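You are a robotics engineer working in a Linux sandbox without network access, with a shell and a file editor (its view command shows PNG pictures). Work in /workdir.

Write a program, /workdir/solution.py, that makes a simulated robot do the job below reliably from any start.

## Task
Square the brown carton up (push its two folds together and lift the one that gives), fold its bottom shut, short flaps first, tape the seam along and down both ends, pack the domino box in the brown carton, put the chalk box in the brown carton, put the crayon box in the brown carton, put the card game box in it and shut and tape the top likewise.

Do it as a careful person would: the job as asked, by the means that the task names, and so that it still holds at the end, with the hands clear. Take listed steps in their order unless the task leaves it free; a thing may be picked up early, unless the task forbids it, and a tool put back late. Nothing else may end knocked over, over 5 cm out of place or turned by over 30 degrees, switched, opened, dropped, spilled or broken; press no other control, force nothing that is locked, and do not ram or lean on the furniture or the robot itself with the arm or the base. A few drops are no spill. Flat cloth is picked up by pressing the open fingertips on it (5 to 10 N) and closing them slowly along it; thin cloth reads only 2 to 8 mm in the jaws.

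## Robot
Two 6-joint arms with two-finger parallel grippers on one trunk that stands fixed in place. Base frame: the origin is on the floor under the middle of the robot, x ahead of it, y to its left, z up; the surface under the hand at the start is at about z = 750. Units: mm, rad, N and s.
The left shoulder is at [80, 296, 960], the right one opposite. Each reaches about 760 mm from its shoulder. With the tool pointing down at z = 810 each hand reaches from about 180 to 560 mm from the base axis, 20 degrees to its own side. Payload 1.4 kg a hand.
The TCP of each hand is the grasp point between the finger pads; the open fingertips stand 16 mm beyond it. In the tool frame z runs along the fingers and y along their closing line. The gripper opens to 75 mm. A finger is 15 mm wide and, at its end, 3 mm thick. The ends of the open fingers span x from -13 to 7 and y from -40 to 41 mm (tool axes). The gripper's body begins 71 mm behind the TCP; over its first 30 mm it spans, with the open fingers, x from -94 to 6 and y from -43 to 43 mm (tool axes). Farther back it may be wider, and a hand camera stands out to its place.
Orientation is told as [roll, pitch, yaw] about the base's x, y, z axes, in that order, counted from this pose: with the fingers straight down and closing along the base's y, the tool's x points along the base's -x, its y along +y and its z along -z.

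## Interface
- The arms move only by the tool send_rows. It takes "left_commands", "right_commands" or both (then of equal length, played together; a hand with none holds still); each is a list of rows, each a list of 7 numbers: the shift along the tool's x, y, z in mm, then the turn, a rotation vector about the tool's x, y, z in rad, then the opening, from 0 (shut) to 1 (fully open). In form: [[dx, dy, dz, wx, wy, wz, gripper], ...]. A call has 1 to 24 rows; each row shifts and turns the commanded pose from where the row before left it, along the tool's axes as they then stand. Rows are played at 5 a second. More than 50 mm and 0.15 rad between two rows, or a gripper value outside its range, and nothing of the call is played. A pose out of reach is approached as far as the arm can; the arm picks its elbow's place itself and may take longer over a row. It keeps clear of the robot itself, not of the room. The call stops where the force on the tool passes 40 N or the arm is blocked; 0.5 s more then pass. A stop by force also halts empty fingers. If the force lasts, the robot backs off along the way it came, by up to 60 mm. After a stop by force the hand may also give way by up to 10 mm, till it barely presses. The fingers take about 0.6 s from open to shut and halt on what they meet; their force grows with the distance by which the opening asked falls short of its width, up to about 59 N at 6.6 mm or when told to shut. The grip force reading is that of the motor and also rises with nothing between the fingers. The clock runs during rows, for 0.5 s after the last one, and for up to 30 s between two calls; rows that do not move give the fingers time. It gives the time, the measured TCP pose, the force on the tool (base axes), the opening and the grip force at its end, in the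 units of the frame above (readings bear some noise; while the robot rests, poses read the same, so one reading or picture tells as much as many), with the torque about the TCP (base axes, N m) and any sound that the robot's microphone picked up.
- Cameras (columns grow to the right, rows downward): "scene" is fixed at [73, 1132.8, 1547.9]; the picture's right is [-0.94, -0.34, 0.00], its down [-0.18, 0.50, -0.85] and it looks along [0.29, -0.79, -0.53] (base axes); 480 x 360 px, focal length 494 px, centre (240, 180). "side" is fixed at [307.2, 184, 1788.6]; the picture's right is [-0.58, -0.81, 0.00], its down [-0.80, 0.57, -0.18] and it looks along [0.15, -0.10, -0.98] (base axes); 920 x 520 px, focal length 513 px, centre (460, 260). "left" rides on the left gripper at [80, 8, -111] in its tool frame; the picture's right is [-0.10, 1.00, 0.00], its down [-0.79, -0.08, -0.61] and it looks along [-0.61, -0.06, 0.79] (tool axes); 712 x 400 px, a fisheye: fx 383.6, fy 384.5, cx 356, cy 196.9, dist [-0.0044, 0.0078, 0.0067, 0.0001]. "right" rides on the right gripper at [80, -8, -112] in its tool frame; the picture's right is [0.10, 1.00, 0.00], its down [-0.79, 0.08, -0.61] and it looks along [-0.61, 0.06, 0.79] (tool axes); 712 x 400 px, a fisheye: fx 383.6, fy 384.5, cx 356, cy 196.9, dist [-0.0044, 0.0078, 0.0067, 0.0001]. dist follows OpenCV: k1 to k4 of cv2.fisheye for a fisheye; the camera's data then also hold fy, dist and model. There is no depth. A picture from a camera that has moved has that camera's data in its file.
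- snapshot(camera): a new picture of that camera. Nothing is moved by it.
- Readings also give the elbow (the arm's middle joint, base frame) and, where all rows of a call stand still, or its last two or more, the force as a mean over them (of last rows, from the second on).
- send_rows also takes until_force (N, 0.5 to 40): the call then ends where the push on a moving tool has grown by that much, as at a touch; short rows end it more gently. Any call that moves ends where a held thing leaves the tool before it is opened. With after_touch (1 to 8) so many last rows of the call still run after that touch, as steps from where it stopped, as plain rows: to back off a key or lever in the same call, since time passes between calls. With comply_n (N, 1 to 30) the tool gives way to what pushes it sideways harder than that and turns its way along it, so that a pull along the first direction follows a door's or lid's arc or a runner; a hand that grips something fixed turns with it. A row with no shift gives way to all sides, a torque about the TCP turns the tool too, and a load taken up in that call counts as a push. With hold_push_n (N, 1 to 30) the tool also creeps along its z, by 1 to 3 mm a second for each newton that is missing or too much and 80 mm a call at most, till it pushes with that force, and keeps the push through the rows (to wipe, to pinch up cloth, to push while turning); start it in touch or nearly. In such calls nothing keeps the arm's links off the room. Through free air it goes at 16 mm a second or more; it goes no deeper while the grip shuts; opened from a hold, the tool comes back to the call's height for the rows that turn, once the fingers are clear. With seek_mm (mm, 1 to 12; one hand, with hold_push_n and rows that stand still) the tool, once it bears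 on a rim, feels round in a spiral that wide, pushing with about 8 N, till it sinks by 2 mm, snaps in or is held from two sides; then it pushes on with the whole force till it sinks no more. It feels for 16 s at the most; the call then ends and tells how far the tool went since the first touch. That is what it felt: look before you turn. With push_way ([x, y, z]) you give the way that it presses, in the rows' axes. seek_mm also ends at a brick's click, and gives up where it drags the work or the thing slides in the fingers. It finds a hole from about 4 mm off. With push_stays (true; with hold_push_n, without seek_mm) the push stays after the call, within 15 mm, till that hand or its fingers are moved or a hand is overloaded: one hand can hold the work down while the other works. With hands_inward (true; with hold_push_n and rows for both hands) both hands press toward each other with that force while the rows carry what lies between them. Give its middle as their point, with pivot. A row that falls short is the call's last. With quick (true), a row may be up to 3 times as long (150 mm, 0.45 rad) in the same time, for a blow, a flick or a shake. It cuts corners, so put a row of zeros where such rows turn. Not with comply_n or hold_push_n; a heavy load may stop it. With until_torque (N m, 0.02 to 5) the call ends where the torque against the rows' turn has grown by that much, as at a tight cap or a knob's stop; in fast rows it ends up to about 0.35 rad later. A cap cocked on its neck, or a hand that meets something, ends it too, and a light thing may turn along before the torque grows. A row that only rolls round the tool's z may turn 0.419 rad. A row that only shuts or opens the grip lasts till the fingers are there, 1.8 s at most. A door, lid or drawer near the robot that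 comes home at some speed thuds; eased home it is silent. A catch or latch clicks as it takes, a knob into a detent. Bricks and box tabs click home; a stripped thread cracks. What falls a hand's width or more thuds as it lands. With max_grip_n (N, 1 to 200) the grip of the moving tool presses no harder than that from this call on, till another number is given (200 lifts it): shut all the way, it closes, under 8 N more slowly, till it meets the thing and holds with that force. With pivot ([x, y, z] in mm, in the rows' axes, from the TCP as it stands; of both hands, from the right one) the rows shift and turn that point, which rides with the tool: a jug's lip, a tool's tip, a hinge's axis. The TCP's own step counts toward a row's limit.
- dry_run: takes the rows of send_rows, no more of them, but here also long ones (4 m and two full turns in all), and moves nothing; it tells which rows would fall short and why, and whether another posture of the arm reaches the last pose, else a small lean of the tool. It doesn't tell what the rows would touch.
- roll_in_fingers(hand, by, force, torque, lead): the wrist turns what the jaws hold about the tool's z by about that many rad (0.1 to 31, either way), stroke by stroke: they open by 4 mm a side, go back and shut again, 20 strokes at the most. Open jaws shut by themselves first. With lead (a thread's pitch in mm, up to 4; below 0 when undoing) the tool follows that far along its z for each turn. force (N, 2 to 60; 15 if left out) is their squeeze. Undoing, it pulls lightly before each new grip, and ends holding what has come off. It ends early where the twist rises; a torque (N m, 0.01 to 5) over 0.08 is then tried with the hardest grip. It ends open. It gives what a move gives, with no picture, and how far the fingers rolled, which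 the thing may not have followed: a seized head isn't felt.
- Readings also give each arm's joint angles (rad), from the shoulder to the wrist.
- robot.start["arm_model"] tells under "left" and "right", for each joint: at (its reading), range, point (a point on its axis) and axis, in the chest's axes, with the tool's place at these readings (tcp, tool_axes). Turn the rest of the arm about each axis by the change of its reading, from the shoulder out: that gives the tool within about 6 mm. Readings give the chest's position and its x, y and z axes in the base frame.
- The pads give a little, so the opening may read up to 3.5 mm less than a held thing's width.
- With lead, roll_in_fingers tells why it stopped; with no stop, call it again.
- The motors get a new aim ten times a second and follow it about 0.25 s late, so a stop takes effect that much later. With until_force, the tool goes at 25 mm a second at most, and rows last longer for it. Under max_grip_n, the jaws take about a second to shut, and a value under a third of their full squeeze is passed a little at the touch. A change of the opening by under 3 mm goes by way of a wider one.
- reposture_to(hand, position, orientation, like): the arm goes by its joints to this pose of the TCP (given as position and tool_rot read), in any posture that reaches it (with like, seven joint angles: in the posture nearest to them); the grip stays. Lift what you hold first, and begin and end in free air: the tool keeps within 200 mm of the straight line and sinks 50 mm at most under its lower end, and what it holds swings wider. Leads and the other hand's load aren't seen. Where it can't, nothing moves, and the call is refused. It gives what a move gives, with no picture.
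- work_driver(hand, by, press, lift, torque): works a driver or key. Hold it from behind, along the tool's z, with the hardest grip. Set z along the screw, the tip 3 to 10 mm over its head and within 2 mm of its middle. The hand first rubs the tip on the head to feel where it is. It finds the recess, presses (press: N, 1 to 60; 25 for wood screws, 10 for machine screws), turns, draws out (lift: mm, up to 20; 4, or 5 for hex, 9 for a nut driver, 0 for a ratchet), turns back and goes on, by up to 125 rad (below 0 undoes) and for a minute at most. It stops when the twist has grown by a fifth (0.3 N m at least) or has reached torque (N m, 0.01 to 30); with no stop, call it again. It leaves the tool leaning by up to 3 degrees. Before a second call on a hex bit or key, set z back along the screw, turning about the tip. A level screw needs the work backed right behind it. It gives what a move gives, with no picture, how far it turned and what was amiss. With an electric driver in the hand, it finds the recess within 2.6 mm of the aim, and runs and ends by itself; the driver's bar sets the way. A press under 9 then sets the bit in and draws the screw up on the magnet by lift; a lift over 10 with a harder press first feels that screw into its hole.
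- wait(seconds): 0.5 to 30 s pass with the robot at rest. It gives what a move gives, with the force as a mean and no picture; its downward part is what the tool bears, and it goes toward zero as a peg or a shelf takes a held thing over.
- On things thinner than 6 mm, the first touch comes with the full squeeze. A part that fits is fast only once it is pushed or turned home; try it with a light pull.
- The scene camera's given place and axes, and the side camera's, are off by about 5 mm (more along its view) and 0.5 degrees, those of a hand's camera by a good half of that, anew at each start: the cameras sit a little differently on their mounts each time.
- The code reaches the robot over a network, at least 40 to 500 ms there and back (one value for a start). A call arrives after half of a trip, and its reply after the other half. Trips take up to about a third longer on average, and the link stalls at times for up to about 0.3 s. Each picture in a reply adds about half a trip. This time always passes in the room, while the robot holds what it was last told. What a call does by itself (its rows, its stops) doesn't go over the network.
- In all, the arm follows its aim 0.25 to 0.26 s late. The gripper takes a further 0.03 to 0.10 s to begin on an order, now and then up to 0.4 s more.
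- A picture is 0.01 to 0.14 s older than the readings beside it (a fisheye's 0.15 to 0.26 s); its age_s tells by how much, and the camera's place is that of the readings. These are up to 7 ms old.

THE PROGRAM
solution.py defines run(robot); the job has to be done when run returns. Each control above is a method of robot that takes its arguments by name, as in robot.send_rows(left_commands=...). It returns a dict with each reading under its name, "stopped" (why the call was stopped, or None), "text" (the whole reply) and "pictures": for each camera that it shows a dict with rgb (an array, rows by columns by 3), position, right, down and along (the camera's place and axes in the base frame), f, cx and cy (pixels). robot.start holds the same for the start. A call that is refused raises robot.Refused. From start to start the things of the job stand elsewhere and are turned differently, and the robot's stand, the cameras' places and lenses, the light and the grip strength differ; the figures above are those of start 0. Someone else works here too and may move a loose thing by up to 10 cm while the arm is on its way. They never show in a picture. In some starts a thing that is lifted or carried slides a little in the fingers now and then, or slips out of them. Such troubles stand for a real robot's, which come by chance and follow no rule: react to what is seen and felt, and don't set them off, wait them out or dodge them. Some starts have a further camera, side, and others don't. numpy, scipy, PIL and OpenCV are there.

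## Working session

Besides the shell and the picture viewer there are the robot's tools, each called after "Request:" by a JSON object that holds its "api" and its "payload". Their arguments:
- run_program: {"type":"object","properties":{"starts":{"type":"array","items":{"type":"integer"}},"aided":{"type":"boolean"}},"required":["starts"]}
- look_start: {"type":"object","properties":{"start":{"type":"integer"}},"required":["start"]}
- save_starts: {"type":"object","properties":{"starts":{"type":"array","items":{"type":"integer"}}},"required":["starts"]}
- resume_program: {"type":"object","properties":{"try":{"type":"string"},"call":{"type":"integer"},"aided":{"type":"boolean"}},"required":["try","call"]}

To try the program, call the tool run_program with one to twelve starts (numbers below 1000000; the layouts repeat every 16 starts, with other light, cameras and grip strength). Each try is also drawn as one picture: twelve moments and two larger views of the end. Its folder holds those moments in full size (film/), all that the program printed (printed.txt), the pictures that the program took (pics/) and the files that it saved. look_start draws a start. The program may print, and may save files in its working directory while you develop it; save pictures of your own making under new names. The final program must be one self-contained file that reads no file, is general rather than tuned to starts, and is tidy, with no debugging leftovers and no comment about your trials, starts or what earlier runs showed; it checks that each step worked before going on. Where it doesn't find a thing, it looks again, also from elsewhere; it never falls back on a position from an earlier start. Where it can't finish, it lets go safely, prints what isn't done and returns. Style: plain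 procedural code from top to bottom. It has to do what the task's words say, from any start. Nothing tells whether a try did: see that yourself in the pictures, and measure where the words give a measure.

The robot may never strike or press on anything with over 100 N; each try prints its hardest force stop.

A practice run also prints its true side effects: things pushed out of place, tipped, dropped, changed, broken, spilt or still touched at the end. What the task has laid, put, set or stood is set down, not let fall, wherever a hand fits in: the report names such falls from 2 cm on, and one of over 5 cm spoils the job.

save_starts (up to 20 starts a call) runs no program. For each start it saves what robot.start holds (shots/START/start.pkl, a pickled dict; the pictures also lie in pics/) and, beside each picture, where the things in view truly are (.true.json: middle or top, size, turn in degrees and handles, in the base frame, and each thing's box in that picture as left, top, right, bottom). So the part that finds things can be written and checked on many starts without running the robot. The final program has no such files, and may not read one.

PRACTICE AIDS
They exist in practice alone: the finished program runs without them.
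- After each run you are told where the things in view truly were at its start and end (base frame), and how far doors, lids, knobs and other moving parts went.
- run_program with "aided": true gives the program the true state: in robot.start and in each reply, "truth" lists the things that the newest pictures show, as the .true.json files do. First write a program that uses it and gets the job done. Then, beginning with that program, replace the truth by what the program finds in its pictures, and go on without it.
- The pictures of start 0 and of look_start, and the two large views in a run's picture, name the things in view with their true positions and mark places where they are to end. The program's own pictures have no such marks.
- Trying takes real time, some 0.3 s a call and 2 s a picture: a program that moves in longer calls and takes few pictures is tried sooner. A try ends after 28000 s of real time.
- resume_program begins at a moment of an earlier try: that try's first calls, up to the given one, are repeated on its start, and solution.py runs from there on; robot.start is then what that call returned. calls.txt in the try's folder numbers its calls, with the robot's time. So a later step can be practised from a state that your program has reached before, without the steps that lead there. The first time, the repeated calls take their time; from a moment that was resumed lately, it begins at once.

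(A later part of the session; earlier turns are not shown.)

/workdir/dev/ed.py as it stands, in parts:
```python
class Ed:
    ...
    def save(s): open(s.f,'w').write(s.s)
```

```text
truly, at the start (base frame, mm): domino box middle [513.0, 315.0, 777.0], turned -112.0 degrees; brown carton inside top [345.0, 80.0, 832.0], turned -90.0 degrees; chalk box middle [235.0, -83.0, 774.0], turned -96.0 degrees; crayon box middle [234.0, 249.0, 773.0], turned 110.0 degrees; card game box middle [515.0, -232.0, 771.0], turned 25.0 degrees; brown carton back bottom flap middle [304.0, -60.0, 770.0], turned to 0.0 degrees (shut 90.0, open 0.0); brown carton back wall middle [390.0, -60.0, 770.0], turned to 178.0 degrees (shut 90.0, open 0.0); black work board middle [390.0, 10.0, 754.0], turned -90.0 degrees; brown carton back top flap middle [476.0, -60.0, 770.0], turned to 0.0 degrees (shut 90.0, open 0.0); brown carton front bottom flap middle [304.0, 80.0, 761.0], turned to 0.0 degrees (shut 90.0, open 0.0); brown carton left bottom flap middle [308.0, 110.0, 767.0], turned to 0.0 degrees (shut 90.0, open 0.0); base tier left door middle [358.0, 484.0, 871.0], turned to 0.0 degrees (shut 0.0, open 150.0); base tier front snap bead middle [467.0, 485.0, 967.0], slid to 0.0 (shut 0.0, open 4.0); brown carton left wall middle [390.0, 110.0, 767.0], turned to 2.0 degrees (shut 90.0, open 0.0); brown carton front top flap middle [476.0, 80.0, 761.0], turned to 0.0 degrees (shut 90.0, open 0.0); brown carton left top flap middle [472.0, 110.0, 767.0], turned to 0.0 degrees (shut 90.0, open 0.0)
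truly, at the end (base frame, mm): brown carton middle [437.0, 75.0, 811.0], turned -30.0 degrees; brown carton left top flap middle [345.0, 46.0, 858.0], turned to 90.0 degrees (shut 90.0, open 0.0); brown carton left wall middle [314.0, 64.0, 811.0], turned to 89.1 degrees (shut 90.0, open 0.0); brown carton front top flap middle [419.0, 44.0, 862.0], turned to 90.3 degrees (shut 90.0, open 0.0); brown carton back top flap middle [384.0, -19.0, 862.0], turned to 90.1 degrees (shut 90.0, open 0.0); red tape gun middle [406.0, -354.0, 788.0], turned 0.0 degrees; brown carton right top flap middle [459.0, -22.0, 858.0], turned to 90.0 degrees (shut 90.0, open 0.0); brown carton back wall middle [366.0, -50.0, 811.0], turned to 90.9 degrees (shut 90.0, open 0.0); black work board middle [390.0, 10.0, 754.0], turned -90.0 degrees; base tier left door middle [358.0, 484.0, 871.0], turned to 0.0 degrees (shut 0.0, open 150.0); brown carton right wall middle [490.0, -39.0, 811.0], turned to 89.1 degrees (shut 90.0, open 0.0); base tier front snap bead middle [467.0, 485.0, 967.0], slid to 0.0 (shut 0.0, open 4.0)
truly, parts that move: brown carton back bottom flap turns from 90 (shut) to 0 (open) degrees: 0 at the start, -0.8 to 90.3 on the way, 90 at the end; brown carton back wall turns from 90 (shut) to 0 (open) degrees: 178 at the start, 45 to 178 on the way, 90.9 at the end; brown carton back top flap turns from 90 (shut) to 0 (open) degrees: 0 at the start, -2.6 to 90.3 on the way, 90.1 at the end; brown carton front bottom flap turns from 90 (shut) to 0 (open) degrees: 0 at the start, -0.9 to 90.3 on the way, 90 at the end; brown carton left bottom flap turns from 90 (shut) to 0 (open) degrees: 0 at the start, 0 to 146.2 on the way, 89.7 at the end; base tier left door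 turns from 0 (shut) to 150 (open) degrees: 0 at the start, 0 to 0 on the way, 0 at the end; base tier front snap bead slides from 0 (shut) to 4 (open) mm: 0 at the start, 0 to 0 on the way, 0 at the end; brown carton left wall turns from 90 (shut) to 0 (open) degrees: 2 at the start, 2 to 135 on the way, 89.1 at the end
All steps are done.

start 171: the program ran to its end; ended at 917 s after 594 calls; force stops 0; side effects: none; picture: runs/074_start171/film.png
truly, at the start (base frame, mm): brown carton middle [490.0, 130.0, 761.0], turned -90.0 degrees; domino box middle [580.0, 341.0, 777.0], turned 95.0 degrees; brown carton inside top [445.0, 130.0, 832.0], turned -90.0 degrees; chalk box middle [337.0, 72.0, 774.0], turned -93.0 degrees; crayon box middle [380.0, 378.0, 773.0], turned -120.0 degrees; card game box middle [652.0, -99.0, 771.0], turned -81.0 degrees; brown carton back bottom flap middle [404.0, -10.0, 770.0], turned to 0.0 degrees (shut 90.0, open 0.0); brown carton left bottom flap middle [408.0, 160.0, 767.0], turned to 0.0 degrees (shut 90.0, open 0.0); brown carton back wall middle [490.0, -10.0, 770.0], turned to 178.0 degrees (shut 90.0, open 0.0); brown carton front bottom flap middle [404.0, 130.0, 761.0], turned to 0.0 degrees (shut 90.0, open 0.0); base tier left door middle [437.0, 527.0, 871.0], turned to 0.0 degrees (shut 0.0, open 150.0); brown carton left wall middle [490.0, 160.0, 767.0], turned to 2.0 degrees (shut 90.0, open 0.0); black work board middle [490.0, 60.0, 754.0], turned -90.0 degrees; base tier front snap bead middle [546.0, 530.0, 967.0], slid to 0.0 (shut 0.0, open 4.0); brown carton back top flap middle [576.0, -10.0, 770.0], turned to 0.0 degrees (shut 90.0, open 0.0); brown carton left top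 flap middle [572.0, 160.0, 767.0], turned to 0.0 degrees (shut 90.0, open 0.0)
truly, at the end (base frame, mm): brown carton middle [439.0, 72.0, 811.0], turned -31.0 degrees; brown carton left top flap middle [348.0, 44.0, 858.0], turned to 90.0 degrees (shut 90.0, open 0.0); brown carton left wall middle [316.0, 61.0, 811.0], turned to 88.7 degrees (shut 90.0, open 0.0); brown carton front top flap middle [421.0, 42.0, 862.0], turned to 90.3 degrees (shut 90.0, open 0.0); brown carton back top flap middle [387.0, -22.0, 862.0], turned to 90.2 degrees (shut 90.0, open 0.0); brown carton right top flap middle [461.0, -25.0, 858.0], turned to 90.0 degrees (shut 90.0, open 0.0); brown carton back wall middle [369.0, -53.0, 811.0], turned to 91.3 degrees (shut 90.0, open 0.0); red tape gun middle [500.0, -301.0, 788.0], turned -1.0 degrees; brown carton right wall middle [492.0, -42.0, 811.0], turned to 88.7 degrees (shut 90.0, open 0.0); black work board middle [490.0, 60.0, 754.0], turned -90.0 degrees
truly, parts that move: brown carton back bottom flap turns from 90 (shut) to 0 (open) degrees: 0 at the start, -1.5 to 90.3 on the way, 90 at the end; brown carton left bottom flap turns from 90 (shut) to 0 (open) degrees: 0 at the start, 0 to 143.8 on the way, 89.7 at the end; brown carton back wall turns from 90 (shut) to 0 (open) degrees: 178 at the start, 45 to 178 on the way, 91.3 at the end; brown carton front bottom flap turns from 90 (shut) to 0 (open) degrees: 0 at the start, -1.5 to 90.3 on the way, 90 at the end; base tier left door turns from 0 (shut) to 150 (open) degrees: 0 at the start, 0 to 0 on the way, 0 at the end; brown carton left wall turns from 90 (shut) to 0 (open) degrees: 2 at the start, 2 to 135 on the way, 88.7 at the end; base tier front snap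 bead slides from 0 (shut) to 4 (open) mm: 0 at the start, 0 to 0 on the way, 0 at the end; brown carton back top flap turns from 90 (shut) to 0 (open) degrees: 0 at the start, -1.4 to 90.3 on the way, 90.2 at the end
All steps are done.

start 175: the program ran to its end; ended at 948 s after 671 calls; force stops 0; side effects: none; picture: runs/074_start175/film.png
truly, at the start (base frame, mm): brown carton middle [390.0, 30.0, 761.0], turned -90.0 degrees; domino box middle [478.0, 226.0, 777.0], turned -77.0 degrees; brown carton inside top [345.0, 30.0, 832.0], turned -90.0 degrees; chalk box middle [213.0, -34.0, 774.0], turned -99.0 degrees; crayon box middle [359.0, 306.0, 773.0], turned 55.0 degrees; card game box middle [435.0, -275.0, 771.0], turned 5.0 degrees; base tier left snap bead middle [212.0, 638.0, 967.0], slid to 0.0 (shut 0.0, open 4.0); base tier left door middle [336.0, 437.0, 871.0], turned to 0.0 degrees (shut 0.0, open 150.0); brown carton back bottom flap middle [304.0, -110.0, 770.0], turned to 0.0 degrees (shut 90.0, open 0.0); base tier left side panel middle [210.0, 638.0, 872.0], turned to 90.0 degrees (shut 0.0, open 90.0); base tier front snap bead middle [445.0, 439.0, 967.0], slid to 0.0 (shut 0.0, open 4.0); brown carton back wall middle [390.0, -110.0, 770.0], turned to 178.0 degrees (shut 90.0, open 0.0); black work board middle [390.0, -40.0, 754.0], turned -90.0 degrees; brown carton back top flap middle [476.0, -110.0, 770.0], turned to 0.0 degrees (shut 90.0, open 0.0); brown carton front bottom flap middle [304.0, 30.0, 761.0], turned to 0.0 degrees (shut 90.0, open 0.0); base tier door frame middle [445.0, 437.0, 846.0], turned to 90.0 degrees (shut 0.0, open 90.0)
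truly, at the end (base frame, mm): brown carton middle [440.0, 94.0, 811.0], turned -27.0 degrees; brown carton left top flap middle [349.0, 60.0, 858.0], turned to 89.8 degrees (shut 90.0, open 0.0); brown carton left wall middle [317.0, 76.0, 811.0], turned to 89.3 degrees (shut 90.0, open 0.0); brown carton front top flap middle [424.0, 62.0, 862.0], turned to 89.6 degrees (shut 90.0, open 0.0); brown carton back top flap middle [392.0, -3.0, 862.0], turned to 90.2 degrees (shut 90.0, open 0.0); red tape gun middle [397.0, -401.0, 788.0], turned 1.0 degrees; brown carton right top flap middle [467.0, -1.0, 858.0], turned to 89.8 degrees (shut 90.0, open 0.0); brown carton back wall middle [376.0, -35.0, 811.0], turned to 90.7 degrees (shut 90.0, open 0.0); base tier left door middle [336.0, 437.0, 871.0], turned to 0.0 degrees (shut 0.0, open 150.0); base tier front snap bead middle [445.0, 439.0, 967.0], slid to 0.0 (shut 0.0, open 4.0); black work board middle [390.0, -40.0, 754.0], turned -90.0 degrees; brown carton right wall middle [498.0, -17.0, 811.0], turned to 89.3 degrees (shut 90.0, open 0.0); base tier door frame middle [445.0, 437.0, 846.0], turned to 90.0 degrees (shut 0.0, open 90.0)
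truly, parts that move: base tier left snap bead slides from 0 (shut) to 4 (open) mm: 0 at the start, 0 to 0 on the way, 0 at the end; base tier left door turns from 0 (shut) to 150 (open) degrees: 0 at the start, 0 to 0 on the way, 0 at the end; brown carton back bottom flap turns from 90 (shut) to 0 (open) degrees: 0 at the start, -0.2 to 90.3 on the way, 90 at the end; base tier left side panel turns from 0 (shut) to 90 (open) degrees: 90 at the start, 90 to 90 on the way, 90 at the end; base tier front snap bead slides from 0 (shut) to 4 (open) mm: 0 at the start, 0 to 0 on the way, 0 at the end; brown carton back wall turns from 90 (shut) to 0 (open) degrees: 178 at the start, 45 to 178 on the way, 90.7 at the end; brown carton back top flap turns from 90 (shut) to 0 (open) degrees: 0 at the start, -1.3 to 90.4 on the way, 90.2 at the end; brown carton front bottom flap turns from 90 (shut) to 0 (open) degrees: 0 at the start, 0 to 90.4 on the way, 90 at the end
All steps are done.
```

```bash
cd /workdir; for r in runs/074_start*; do echo $r $(grep -c -i "left the tool" $r/calls.txt) $(grep -c -i "thud" $r/calls.txt) $(grep -c -i "force on the tool" $r/calls.txt); done; sed -n '1,3p' runs/074_start164/calls.txt | cut -c1-200; grep -n -i -E "stopped|thud|left the" runs/074_start*/calls.txt | cut -c1-220; cat dev/t_ends.py | head -30
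```

```text
runs/074_start160 0 0 0
runs/074_start161 0 0 0
runs/074_start162 0 0 0
runs/074_start163 0 0 0
runs/074_start164 0 0 0
runs/074_start165 0 0 0
runs/074_start166 0 0 0
runs/074_start167 0 0 0
runs/074_start168 0 0 0
runs/074_start169 0 0 0
runs/074_start171 0 0 0
runs/074_start175 0 0 0
1 1.4 s send_rows
2 3.5 s send_rows
3 4.5 s wait
from v2 import *
for run in [r for r in RUNS if r[:3] in sys.argv[1].split(',')]:
    L=looks(run)
    for i,l in enumerate(L):
        if l['tag'].startswith('is_taped') and list(l['pics'])==['right']:
            p=L[i-1]; lv=l['world']['posture']; vs=views(p); W['flaps'][lv]=J.SHUT
            if not J.locate_carton(vs,[lv]): print(nm(l),'no carton'); continue
            vs+=views(l); rim,along,across=J.carton_axes(lv); lanes=[rim+across*a for a in(-8,0,8)]
            print(nm(l),' | '.join(' '.join(f"{J.colour_share(vs,'tape',np.array([q+along*end*(J.LENGTH/2+1)-UP*d for q in lanes])):.1f}" for d in(8,14,20,26,32,38,44,50,56)) for end in(1,-1)),flush=True)
```

View /workdir/runs/074_start164/film.png

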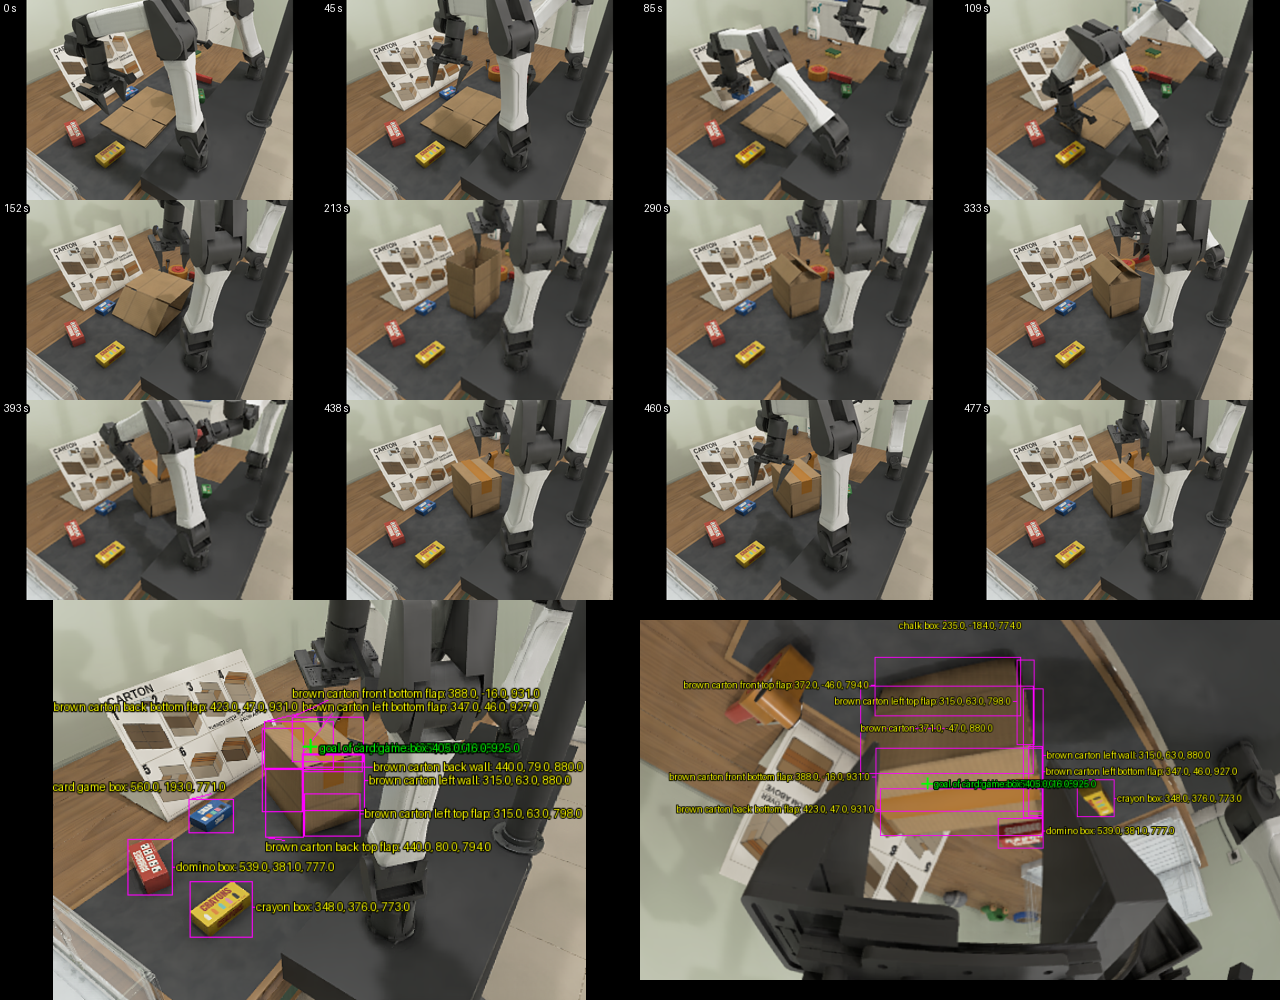

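```bash
cd /workdir; ls; cmp solution.py src_v12/solution.py && echo same; wc -l solution.py; ls runs | grep '^074'; ls runs/074_start164 runs/074_start164/film; ls runs/074_start164/pics | tail -30
```

```text
dev
pics
runs
shots
solution.py
src
src_v1
src_v10
src_v11
src_v12
src_v2
src_v3
src_v4
src_v5
src_v6
src_v7
src_v8
src_v9
start0
v
same
2142 solution.py
074_start160
074_start161
074_start162
074_start163
074_start164
074_start165
074_start166
074_start167
074_start168
074_start169
074_start171
074_start175
runs/074_start164:
calls.txt
film
film.png
pics
printed.txt
solution.py

runs/074_start164/film:
00_0s.png
01_45s.png
02_85s.png
03_109s.png
04_152s.png
05_213s.png
06_290s.png
07_333s.png
08_393s.png
09_438s.png
10_460s.png
11_477s.png
326_right.json
326_right.png
327_scene.json
327_scene.png
328_side.json
328_side.png
331_left.json
331_left.png
332_right.json
332_right.png
333_scene.json
333_scene.png
334_side.json
334_side.png
337_left.json
337_left.png
338_right.json
338_right.png
339_scene.json
339_scene.png
340_side.json
340_side.png
343_left.json
343_left.png
344_right.json
344_right.png
345_scene.json
345_scene.png
346_side.json
346_side.png
```

```bash
cd /workdir; cat runs/074_start164/printed.txt; tail -70 runs/074_start164/calls.txt; ls runs/074_start164/pics | grep png | tail -70 | tr '\n' ' '; ls runs/074_start160/film
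```

```text
Gave up (the tape gun is not to be seen). Not done: tape the bottom; turn the carton upright; pack the domino box; pack the chalk box; pack the crayon box; pack the card game box; fold the top shut; tape the top; put the tape gun back
248 392.8 s send_rows
249 397.4 s send_rows
250 400.0 s send_rows
251 401.9 s send_rows
252 403.5 s send_rows
253 406.1 s send_rows
254 407.9 s send_rows
255 410.4 s send_rows
256 413.0 s send_rows
257 416.4 s send_rows
258 418.1 s send_rows
259 421.4 s send_rows
260 422.5 s send_rows
261 423.7 s send_rows
262 424.5 s reposture_to
263 425.4 s reposture_to
264 427.9 s send_rows
265 429.0 s wait
266 429.1 s snapshot
267 429.3 s snapshot
268 429.5 s snapshot
269 429.7 s snapshot
270 432.7 s send_rows
271 433.8 s wait
272 433.9 s snapshot
273 436.5 s send_rows
274 437.8 s wait
275 437.9 s snapshot
276 438.1 s snapshot
277 438.3 s snapshot
278 438.5 s snapshot
279 441.4 s send_rows
280 442.5 s wait
281 442.6 s snapshot
282 442.8 s snapshot
283 443.1 s snapshot
284 443.2 s snapshot
285 445.9 s send_rows
286 447.0 s wait
287 447.1 s snapshot
288 447.3 s snapshot
289 447.6 s snapshot
290 447.8 s snapshot
291 451.2 s send_rows
292 452.3 s wait
293 452.4 s snapshot
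294 452.6 s snapshot
295 452.9 s snapshot
296 453.1 s snapshot
297 458.2 s send_rows
298 459.3 s wait
299 459.4 s snapshot
300 459.8 s snapshot
301 460.0 s snapshot
302 460.2 s snapshot
303 463.6 s send_rows
304 464.7 s wait
305 464.8 s snapshot
306 465.0 s snapshot
307 465.3 s snapshot
308 465.5 s snapshot
309 469.7 s send_rows
310 470.8 s wait
311 470.9 s snapshot
312 471.1 s snapshot
313 471.3 s snapshot
314 471.5 s snapshot
315 473.9 s send_rows
316 474.9 s send_rows
317 477.0 s send_rows
129_side.png 145_left.png 146_right.png 147_scene.png 148_side.png 159_left.png 160_right.png 161_scene.png 162_side.png 173_left.png 174_right.png 175_scene.png 176_side.png 186_left.png 187_right.png 188_scene.png 189_side.png 205_left.png 206_right.png 207_scene.png 208_side.png 212_right.png 213_scene.png 214_side.png 219_right.png 220_scene.png 221_side.png 236_right.png 237_scene.png 238_side.png 243_right.png 244_scene.png 245_side.png 256_left.png 257_right.png 258_scene.png 259_side.png 298_left.png 299_right.png 300_scene.png 301_side.png 304_right.png 307_left.png 308_right.png 309_scene.png 310_side.png 313_left.png 314_right.png 315_scene.png 316_side.png 319_left.png 320_right.png 321_scene.png 322_side.png 325_left.png 326_right.png 327_scene.png 328_side.png 331_left.png 332_right.png 333_scene.png 334_side.png 337_left.png 338_right.png 339_scene.png 340_side.png 343_left.png 344_right.png 345_scene.png 346_side.png 00_0s.png
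01_88s.png
02_148s.png
03_304s.png
04_415s.png
05_564s.png
06_670s.png
07_760s.png
08_833s.png
09_904s.png
10_1006s.png
11_1039s.png
```

```bash
cd /workdir; grep -n "^def " src/c_steps.py | tr '\n' ';' | cut -c1-6000
```

```text
3:def back_off():;24:def attempt(step, *details):;37:def outline(centre, yaw, size, spacing=15.):;43:def gap(points, area):;50:def on_board(points):;55:def box_areas(but=None):;59:def gun_areas(hub, yaw):;65:def work_areas():;72:def box_tool(yaw, pitch=0., tilt=0.):;77:def box_grip(name, centre, yaw, pitch, tilt, along):;83:def hand_room(aim, bulk, but):;95:def choose_grip(name, centre, yaw, packing, bulk, hands=HANDS, spare=0.):;111:def grip_style(name, packing):;119:def approach(hand, aim, height):;125:def lift_away(hand):;129:def box_stays(name, hand, slack):;134:def pushing_aims(name, way, travel, clearance):;148:def push_box(name, packing):;177:def holds_box(name, hand):;181:def grip_box(name, hand, attitude, along):;222:def pick_box(name, packing, hands=HANDS):;244:def set_box_down(hand, aim):;254:def parking_place(name, hand, pitch, areas):;278:def move_box_clear(name, areas):;285:def clear_areas(areas, also_taken):;297:def flat_area(centre, yaw, room=0.):;302:def fold_areas(centre, yaw):;309:def swept_areas(goal, goal_yaw):;317:def squaring_place():;326:def at_folds(centre, yaw, out=0., up=2., push=0., press=0.):;334:def hover_both(station, height):;338:def slide_flat_carton(goal, goal_yaw):;356:def corner_offset(angle):;361:def at_left_fold(turn, point, force=ZERO, lean=48.):;366:def at_right_fold(turn, point, force=ZERO, risen=0.):;371:def left_fold():;376:def felt(hand, point, way):;381:def open_tube(lean):;430:def set_creases(most):;461:def place_flat_carton():;474:def square_up():;489:def pointing_in(hand):;494:def clamp_aim(hand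, centre, turn, force=0., out=0.):;505:def tip_over(centre, way, low, high):;537:def stand_bottom_up():;548:def turn_crosswise(level):;567:def turn_upright():;584:def carton_axes(level):;590:def on_flap(hinge, inward, angle, tool, force=0., off=0.):;598:def fold_short_flaps(level):;618:def turn_for_taping(level):;638:def fold_long_flaps(level):;659:def repeat(step, level, miss, complaint):;669:def fold_flaps(level):;678:def gun_grip(way, lean):;684:def gun_aim(roller, gun, grip, opening=0., force=ZERO):;689:def lying_gun_aim(hub, yaw, grip, opening=0., tilt=0.):;695:def gun_margin(hub, yaw, grip, tilt=0.):;700:def roller_position():;706:def bear_gun(grip):;713:def gun_lies_at(hub, yaw, slack):;717:def grip_gun(grip):;747:def lay_gun(hub, yaw):;760:def regrip_place(*grips):;777:def take_gun(grip):;789:def put_gun_down(hub, yaw):;795:def carry_gun_home():;802:def put_gun_back():;813:def seam_aim(level, spot, height, pitch, push=0., press=0., offset=ZERO):;822:def astride_seam(level, up=0., force=ZERO):;827:def beside_seam(level, up=0., force=ZERO):;832:def run_tape(level, aside):;881:def apply_tape(level, aside):;889:def is_taped(level):;904:def tape_seam(level):;921:def slot_aims(hand, slot, floor):;936:def put_in_carton(name):;955:def is_packed(name):;972:def pack_box(name):;986:def prepare():;992:def begin(robot):;1014:def run(robot):;
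```

```bash
cd /workdir; sed -n 1,36p src/c_steps.py; sed -n 676,920p src/c_steps.py; sed -n 986,1060p src/c_steps.py
```

```text
# ---------------------------------------------------------------- setbacks

def back_off():
    """Take both hands up and away from the work, and put what they still hold back where they took it."""
    for hand in HANDS:
        if jaw_width(hand) < 12 or not len(arms['held'][hand]):
            arms['load'][hand], arms['held'][hand] = None, []
            with suppress(Stopped):
                set_jaws(hand, min(1., jaw_width(hand) / 75 + 0.25))
    for hand in HANDS:
        aim = arms['aim'][hand]
        if aim[0][2] < 1000:
            with suppress(Stopped):
                move(step=15, **{hand: [backed(aim, 25), hover(hand, backed(aim, 25), max(50., world['bulk'][3] + 30 - aim[0][2]))]})
        regain_pose(hand)
    if arms['load']['right']:
        put_gun_down(*world['gun'])
    for hand in HANDS:
        if len(arms['held'][hand]):
            set_box_down(hand, arms['source'][hand])
    withdraw(*HANDS)


def attempt(step, *details):
    """Carry out a step; if it is cut short, get clear so that it can be tried again."""
    try:
        step(*details)
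    except Stopped:
        try:
            back_off()
        except Stopped:
            back_off()


# ---------------------------------------------------------------- loose boxes

# ---------------------------------------------------------------- tape gun

def gun_grip(way, lean):
    """The hand's place and axes in the gun's axes; fingers that lean over the roll take the handle farther back."""
    back = 10 * (way < 0) + max(0., -0.75 * lean)
    return GUN_HANDLE - vec(back, 0, 0), axes(vec(sin(radians(lean)), 0, -cos(radians(lean))), vec(way, 0, 0))


def gun_aim(roller, gun, grip, opening=0., force=ZERO):
    place, tool = gun_grip(*grip)
    return roller + gun @ place, gun @ tool, opening, force


def lying_gun_aim(hub, yaw, grip, opening=0., tilt=0.):
    """The aim at the lying gun's handle; tilted about the handle, the hand reaches farther."""
    position, tool, _, _ = gun_aim(lying(ZERO, hub, yaw), about_z(yaw), grip)
    return position + UP * abs(tilt) / 4, about(heading(yaw), tilt) @ tool, opening, ZERO


def gun_margin(hub, yaw, grip, tilt=0.):
    aim = lying_gun_aim(hub, yaw, grip, tilt=tilt)
    return min(margin('right', aim), margin('right', backed(aim, 45)) + 0.06)


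def roller_position():
    position, tool = pose('right')
    place, grip = gun_grip(*TAPING_GRIP)
    return position - tool @ grip.T @ place


def bear_gun(grip):
    place, tool = gun_grip(*grip)
    world['gun grip'], world['gun home'] = grip, world['gun home'] or world['gun']
    arms['load']['right'] = 3.7, tool.T @ (vec(-115, 55, 0) - place), tool.T @ -place
    arms['held']['right'] = (GUN_OUTLINE - place) @ tool


def gun_lies_at(hub, yaw, slack):
    return np.linalg.norm(world['gun'][0] - hub) < slack and abs(wrapped(world['gun'][1] - yaw)) < 0.6 * slack


def grip_gun(grip):
    """Look at the lying gun from above, grip its handle and lift it a little."""
    tried = None
    for _ in range(4):
        hub, yaw = world['gun']
        outward = bearing(hub - ARM_BASE['right'])
        approach('right', lying_gun_aim(hub, outward + np.clip(wrapped(yaw - outward), -60, 60), CARRYING_GRIP, 1.), 120)
        if see_gun() and gun_lies_at(hub, yaw, 30):
            tilt = max(GUN_TILTS, key=lambda tilt: min(0.1, gun_margin(*world['gun'], grip, tilt)) - abs(tilt) / 100)
            aim = lying_gun_aim(*world['gun'], grip, 0.75, tilt)
            clear = within_reach('right', backed(aim, 90))
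            swing(right=clear)
            move(step=15, right=[backed(aim, 45)])
            offset = flat(settle('right', backed(aim, 45)))
            if handle_stays() or (tried and gun_lies_at(*tried, 12)):
                move(step=15, rest=2, right=[shifted(aim, offset - UP * 2)])
                set_jaws('right', 0., 200)
                if 15 < jaw_width('right') < 30 + abs(tilt) / 2:
                    bear_gun(grip)
                    move(step=15, rest=1, right=[hover('right', (*aim[:2], 0., ZERO), 45 + 2 * abs(tilt))])
                    return
                set_jaws('right', 0.75)
            move(right=[clear])
            tried = world['gun']
        lift_away('right')
        withdraw('right')
        find_gun()
    raise Trouble('the tape gun could not be gripped')


def lay_gun(hub, yaw):
    aim, held = lying_gun_aim(hub, yaw, world['gun grip']), arms['aim']['right']
    if np.linalg.norm(aim[0] - held[0]) > 200 or np.linalg.norm(turn_between(aim[1], held[1])) > 1.4:
        swing(right=hover('right', aim, 110))
    move(step=20, turn=0.1, right=[shifted(aim, UP * 45)])
    move(step=8, rest=1, right=[shifted(aim, flat(settle('right', shifted(aim, UP * 45))))])
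    arms['load']['right'], arms['held']['right'] = None, []
    set_jaws('right', 0.)
    set_jaws('right', 0.75)
    move(right=[backed(arms['aim']['right'], 100)])
    world['gun'] = hub, yaw


def regrip_place(*grips):
    """A free place near the gun's own where it lies so turned that the hand can take it with either grip."""
    hub, yaw = world['gun home']
    taken = box_areas() + work_areas()
    choices = []
    for shift in outline(ZERO, 0, (200, 100), 20.):
        for turned in range(int(yaw), int(yaw) + 100, 5):
            if on_board((hub + shift)[None]) > 42 and all(gun_margin(hub + shift, turned, grip) > 0.2 for grip in grips):
                points = np.vstack([outline(*area, 25.) for area in gun_areas(hub + shift, turned)])
                room = min(gap(points, area) for area in taken)
                choices.append((np.linalg.norm(shift) / 10 + (turned - yaw) / 3 - 2 * min(room, 25), tuple(hub + shift), turned))
    if not choices:
        raise Trouble('there is no place to turn the tape gun')
    _, place, turned = min(choices)
    return vec(*place), turned


def take_gun(grip):
    """Take the gun with a grip, after turning it on the board if the hand cannot get round it so."""
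    for _ in range(3):
        if gun_margin(*world['gun'], grip) > 0.05:
            grip_gun(grip)
            return
        _, other = max(product(GUN_TILTS, GUN_GRIPS), key=lambda choice: min(0.15, gun_margin(*world['gun'], *choice[::-1])))
        grip_gun(other)
        lay_gun(*regrip_place(grip, other))
    raise Trouble('the tape gun could not be taken')


def put_gun_down(hub, yaw):
    lay_gun(hub, yaw)
    lift_away('right')
    withdraw('right')


def carry_gun_home():
    take_gun(CARRYING_GRIP)
    lay_gun(*world['gun home'])
    lift_away('right')
    swing(right=watch_aim('right', world['gun home'][0]))


def put_gun_back():
    for _ in range(5):
        if gun_lies_at(*world['gun home'], 25):
            return
        attempt(carry_gun_home)
        find_gun()
    raise Trouble('the tape gun does not lie in its place')


# ---------------------------------------------------------------- taping

def seam_aim(level, spot, height, pitch, push=0., press=0., offset=ZERO):
    """The roller at a spot along the seam and a height over it, pushing along the seam and pressing down."""
    rim, along, _ = carton_axes(level)
    c, s = cos(radians(pitch)), sin(radians(pitch))
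    nose, back = -along * c - UP * s, UP * c - along * s
    return gun_aim(rim + along * spot + UP * (5.3 + height) + offset, np.column_stack([nose, back, np.cross(nose, back)]),
                   TAPING_GRIP, force=along * push - UP * press)


def astride_seam(level, up=0., force=ZERO):
    rim, along, _ = carton_axes(level)
    return fingertip(rim + along * 70 + UP * (5.2 + up), leaning(-along, 38), 0.9, force, 7.)


def beside_seam(level, up=0., force=ZERO):
    rim, along, across = carton_axes(level)
    return fingertip(rim + across * 53 + UP * (5.2 + up), leaning(about_z(-45) @ -along, 47) @ about_z(-50), 0., force, 7.)


def run_tape(level, aside):
    """Roll one strip up the far end, along the seam and down the near end, and cut it."""
    rim, along, across = carton_axes(level)
    firm, against = [astride_seam(level, 0, -UP * 17)], [astride_seam(level, 0, -UP * 18 - along * 4)]
    swing(left=astride_seam(level, 75))
    move(step=10, rest=1, left=[astride_seam(level, 30)] + firm, right=[seam_aim(level, -155, 40, 80)])
    error = roller_error(level)
    if abs(error) > 18:
        raise Stopped('the tape gun has slid in the fingers')
    lane, lead = across * (aside - error) + UP * 2, ZERO

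    def roll(step, *stations, **hold):
        nonlocal lead
        move(step=step, rest=1, right=[seam_aim(level, *station, offset=lane + lead) for station in stations], **hold)
        lead = across * np.clip((lead - 0.7 * (roller_position() - rim - lane)) @ across, -15, 15)

    roll(25, (-145, -52, 80))
    roll(10, (-122, -52, 80))
    roll(8, (-116, -52, 80, 6), left=against)
    lane = lane + along * np.clip((roller_position() - rim - lane) @ along + 115, -12, 12)
    roll(6, (-116, -25, 80, 6, -1))
    roll(6, (-116, 0, 80, 6, -1))
    roll(8, (-118, 4, 80, 1), (-120, 42, 78), left=firm)
    lane = lane - across * 3.5
    roll(8, (-106, 42, 76, 1))
    landing = -104 + max(0., -96 - (roller_position() - rim - lane) @ along)
    roll(6, (landing, 18, 76, 1))
    roll(6, (landing + 5, 12.5, 76, 1, 7))
    roll(6, (-68, 12.5, 76, 2, 7))
    firm, against = [beside_seam(level, 0, -UP * 15)], [beside_seam(level, 0, -UP * 18 + along * 4)]
    move(step=15, left=[astride_seam(level, 22)])
    move(step=15, rest=1, left=[beside_seam(level, 25)] + firm)
    for spot, pitch in ((-35, 66), (-5, 57), (15, 52), (38, 48), (60, 45)):
        roll(8, (spot, 12.5, pitch, 2, 7))
    ahead = (roller_position() - rim - lane) @ along - 60
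    roll(8, (87 - ahead, 12.5, 44, 2, 7))
    roll(8, (98, 18, 44), (130, 24, 44), (130, -16, 42))
    lead = lead + across * 4
    roll(6, (116, -16, 38, -7), left=against)
    roll(6, (116, -34, 38, -7, 1))
    roll(6, (116, -52, 38, -7, 1))
    roll(6, (116, -52, 52, -3))
    roll(10, (142, -50, 52), left=firm)
    roll(20, (138, 85, 56))
    move(step=20, left=[beside_seam(level, 20), backed(beside_seam(level, 20), 90)])
    move(right=[seam_aim(level, 0, 85, 62), seam_aim(level, -150, 85, 80)])
    withdraw('left')


def apply_tape(level, aside):
    take_gun(TAPING_GRIP)
    move(step=25, right=[hover('right', arms['aim']['right'], 90)])
    swing(right=seam_aim(level, -160, 75, 80))
    run_tape(level, aside)
    put_gun_down(*world['gun'])


def is_taped(level):
    """Whether tape is seen along the seam and down both ends; the right hand goes to look at the far end."""
    views = see_taped_carton(level)
    rim, along, across = carton_axes(level)
    swing(right=within_reach('right', (rim - along * 190 - across * 120 + UP * 85, box_tool(bearing(-across) + 45), 1., ZERO)))
    views += look(('right',))
    withdraw('right')
    lanes = [rim + across * aside for aside in (-8, 0, 8)]
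    stretches = [[lane + along * spot + UP * 5 for lane in lanes for spot in range(-90, 91, 15)]]
    stretches += [[lane + along * end * (LENGTH / 2 + 1) - UP * depth for lane in lanes for depth in (10, 20, 30, 40)]
                  for end in (1, -1)]
    world['debug'] = [colour_share(views, 'tape', np.array(points)) for points in stretches]
    return min(colour_share(views, 'tape', np.array(points)) for points in stretches) > 0.7


def tape_seam(level):
    for aside in (0, 0, 5, -5, 0):
        attempt(apply_tape, level, aside)
        taped, laid = is_taped(level), world['gun']
        if not taped:
            world['flaps'][level] = SPRUNG
            see_carton(level)
        find_gun()
        if world['gun home'] and not gun_lies_at(*laid, 50):
            put_gun_back()
        if taped:
            return
    raise Trouble('the tape does not lie as it should')


# ---------------------------------------------------------------- packing

def prepare():
    survey()
    board = world['board'][0]
    world['spot'] = vec(max(405., board[0] - 95), min(15., board[1] + 85), 0)


def begin(robot):
    world.update({'board': None, 'spot': vec(405, 0, 0), 'boxes': {}, 'sizes': dict(BOXES), 'gun home': None,
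                  'tube': None, 'carton': None, 'bulk': NOTHING, 'shape': NO_SHAPE,
                  'flaps': {BOTTOM_UP_Z: [0.] * 4, UPRIGHT_Z: [0.] * 4}, 'faults': {camera: np.zeros(12) for camera in CAMERAS}})
    arms.update(robot=robot, reply=robot.start, cameras=list(robot.start['pictures']), astray=set(), caution=0, sent={}, aim={}, source={},
                load={hand: None for hand in HANDS}, held={hand: [] for hand in HANDS})
    for hand in HANDS:
        accept_pose(hand, min(1., jaw_width(hand) / 75))


JOB = [('find the things', prepare),
       ('square the carton up', square_up),
       ('stand it bottom up', stand_bottom_up),
       ('fold the bottom shut', partial(fold_flaps, BOTTOM_UP_Z)),
       ('tape the bottom', partial(tape_seam, BOTTOM_UP_Z)),
       ('turn the carton upright', turn_upright),
       *[(f'pack the {name}', partial(pack_box, name)) for name in BOXES],
       ('fold the top shut', partial(fold_flaps, UPRIGHT_Z)),
       ('tape the top', partial(tape_seam, UPRIGHT_Z)),
       ('put the tape gun back', put_gun_back)]


def run(robot):
    begin(robot)
    for number, (_, step) in enumerate(JOB):
        try:
            step()
        except (Trouble, robot.Refused) as trouble:
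            with suppress(Trouble, robot.Refused):
                back_off()
            print(f'Gave up ({trouble}). Not done:', '; '.join(words for words, _ in JOB[number:]))
            return
    print('All steps are done.')
```

```bash
cd /workdir; python3 - <<'E'
from PIL import Image
d='runs/074_start164/pics/'
ims=[Image.open(d+n) for n in ['259_side.png','301_side.png','257_right.png','299_right.png']]
W=Image.new('RGB',(1840,920))
W.paste(ims[0],(0,0));W.paste(ims[1],(920,0));W.paste(ims[2],(0,520));W.paste(ims[3],(920,520))
W.save('v/f164.png')
E
sed -n 190,266p runs/074_start164/calls.txt | awk '{printf "%s %s %s; ", $1,$2,$4}'
```

```text
190 300.1 send_rows; 191 301.2 wait; 192 301.4 snapshot; 193 301.6 snapshot; 194 301.8 snapshot; 195 303.6 send_rows; 196 304.8 send_rows; 197 306.4 send_rows; 198 310.5 send_rows; 199 312.0 send_rows; 200 312.8 send_rows; 201 314.8 send_rows; 202 315.8 send_rows; 203 317.9 send_rows; 204 319.3 send_rows; 205 320.5 send_rows; 206 321.7 send_rows; 207 322.8 wait; 208 322.9 snapshot; 209 323.1 snapshot; 210 323.3 snapshot; 211 329.1 send_rows; 212 330.4 send_rows; 213 331.2 send_rows; 214 332.3 wait; 215 332.4 snapshot; 216 332.6 snapshot; 217 332.8 snapshot; 218 334.6 send_rows; 219 336.2 send_rows; 220 337.8 send_rows; 221 339.2 send_rows; 222 344.7 send_rows; 223 345.6 send_rows; 224 347.0 send_rows; 225 351.3 send_rows; 226 352.4 wait; 227 352.5 snapshot; 228 352.7 snapshot; 229 352.9 snapshot; 230 353.1 snapshot; 231 355.0 send_rows; 232 356.4 send_rows; 233 358.9 send_rows; 234 361.1 send_rows; 235 362.9 send_rows; 236 366.2 send_rows; 237 367.8 send_rows; 238 369.5 send_rows; 239 372.9 send_rows; 240 375.2 send_rows; 241 377.4 send_rows; 242 381.0 send_rows; 243 383.6 send_rows; 244 386.1 send_rows; 245 387.9 send_rows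; 246 389.7 send_rows; 247 391.3 send_rows; 248 392.8 send_rows; 249 397.4 send_rows; 250 400.0 send_rows; 251 401.9 send_rows; 252 403.5 send_rows; 253 406.1 send_rows; 254 407.9 send_rows; 255 410.4 send_rows; 256 413.0 send_rows; 257 416.4 send_rows; 258 418.1 send_rows; 259 421.4 send_rows; 260 422.5 send_rows; 261 423.7 send_rows; 262 424.5 reposture_to; 263 425.4 reposture_to; 264 427.9 send_rows; 265 429.0 wait; 266 429.1 snapshot; 
```

View /workdir/v/f164.png

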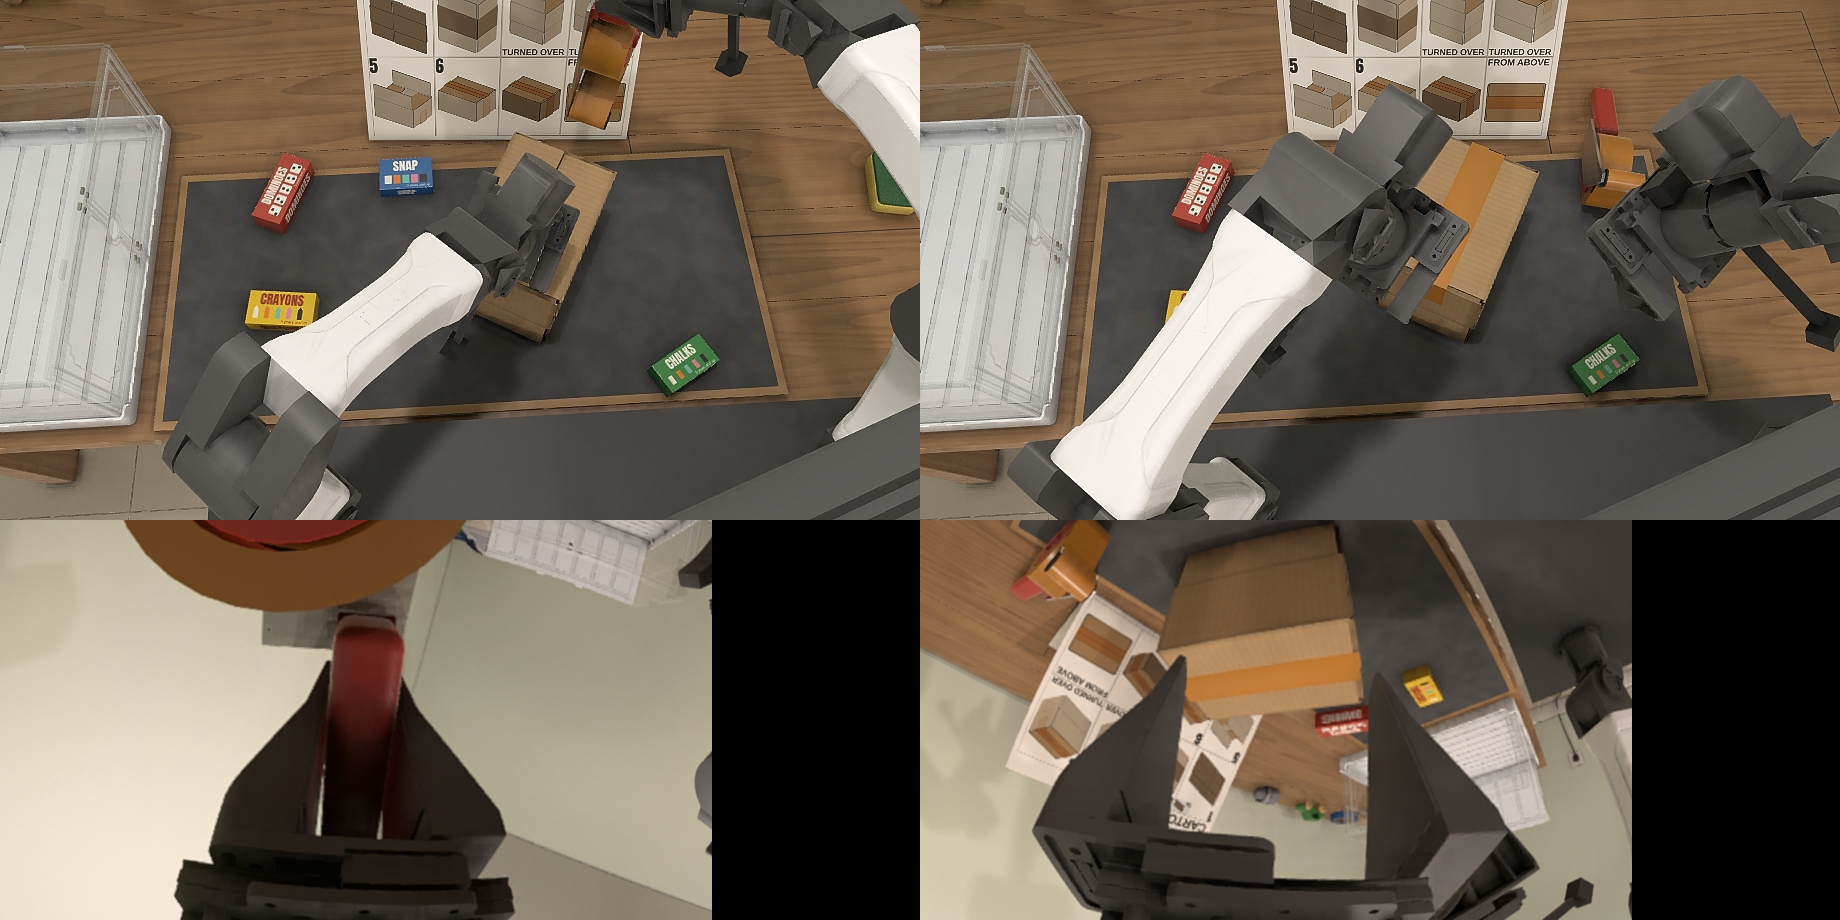

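```bash
cd /workdir; grep -n -i "debug" solution.py; python3 - <<'E'
from PIL import Image, ImageDraw
import glob,os
S=[160,161,162,163,165,166,167,168,169,171,175]
for s in S:
    d=f'runs/074_start{s}/'
    im=Image.open(d+'film.png'); print(s, im.size, Image.open(sorted(glob.glob(d+'film/*'))[-1]).size, len(glob.glob(d+'pics/*.png')), open(d+'printed.txt').read().strip()[:60])
E
```

```text
160 (1280, 1000) (640, 400) 216 All steps are done.
161 (1280, 1000) (640, 400) 178 All steps are done.
162 (1280, 1000) (640, 400) 210 All steps are done.
163 (1280, 1000) (640, 400) 206 All steps are done.
165 (1280, 1000) (640, 400) 217 All steps are done.
166 (1280, 1000) (640, 400) 251 All steps are done.
167 (1280, 1000) (640, 400) 190 All steps are done.
168 (1280, 1000) (640, 400) 188 All steps are done.
169 (1280, 1000) (640, 400) 215 All steps are done.
171 (1280, 1000) (640, 400) 192 All steps are done.
175 (1280, 1000) (640, 400) 219 All steps are done.
```

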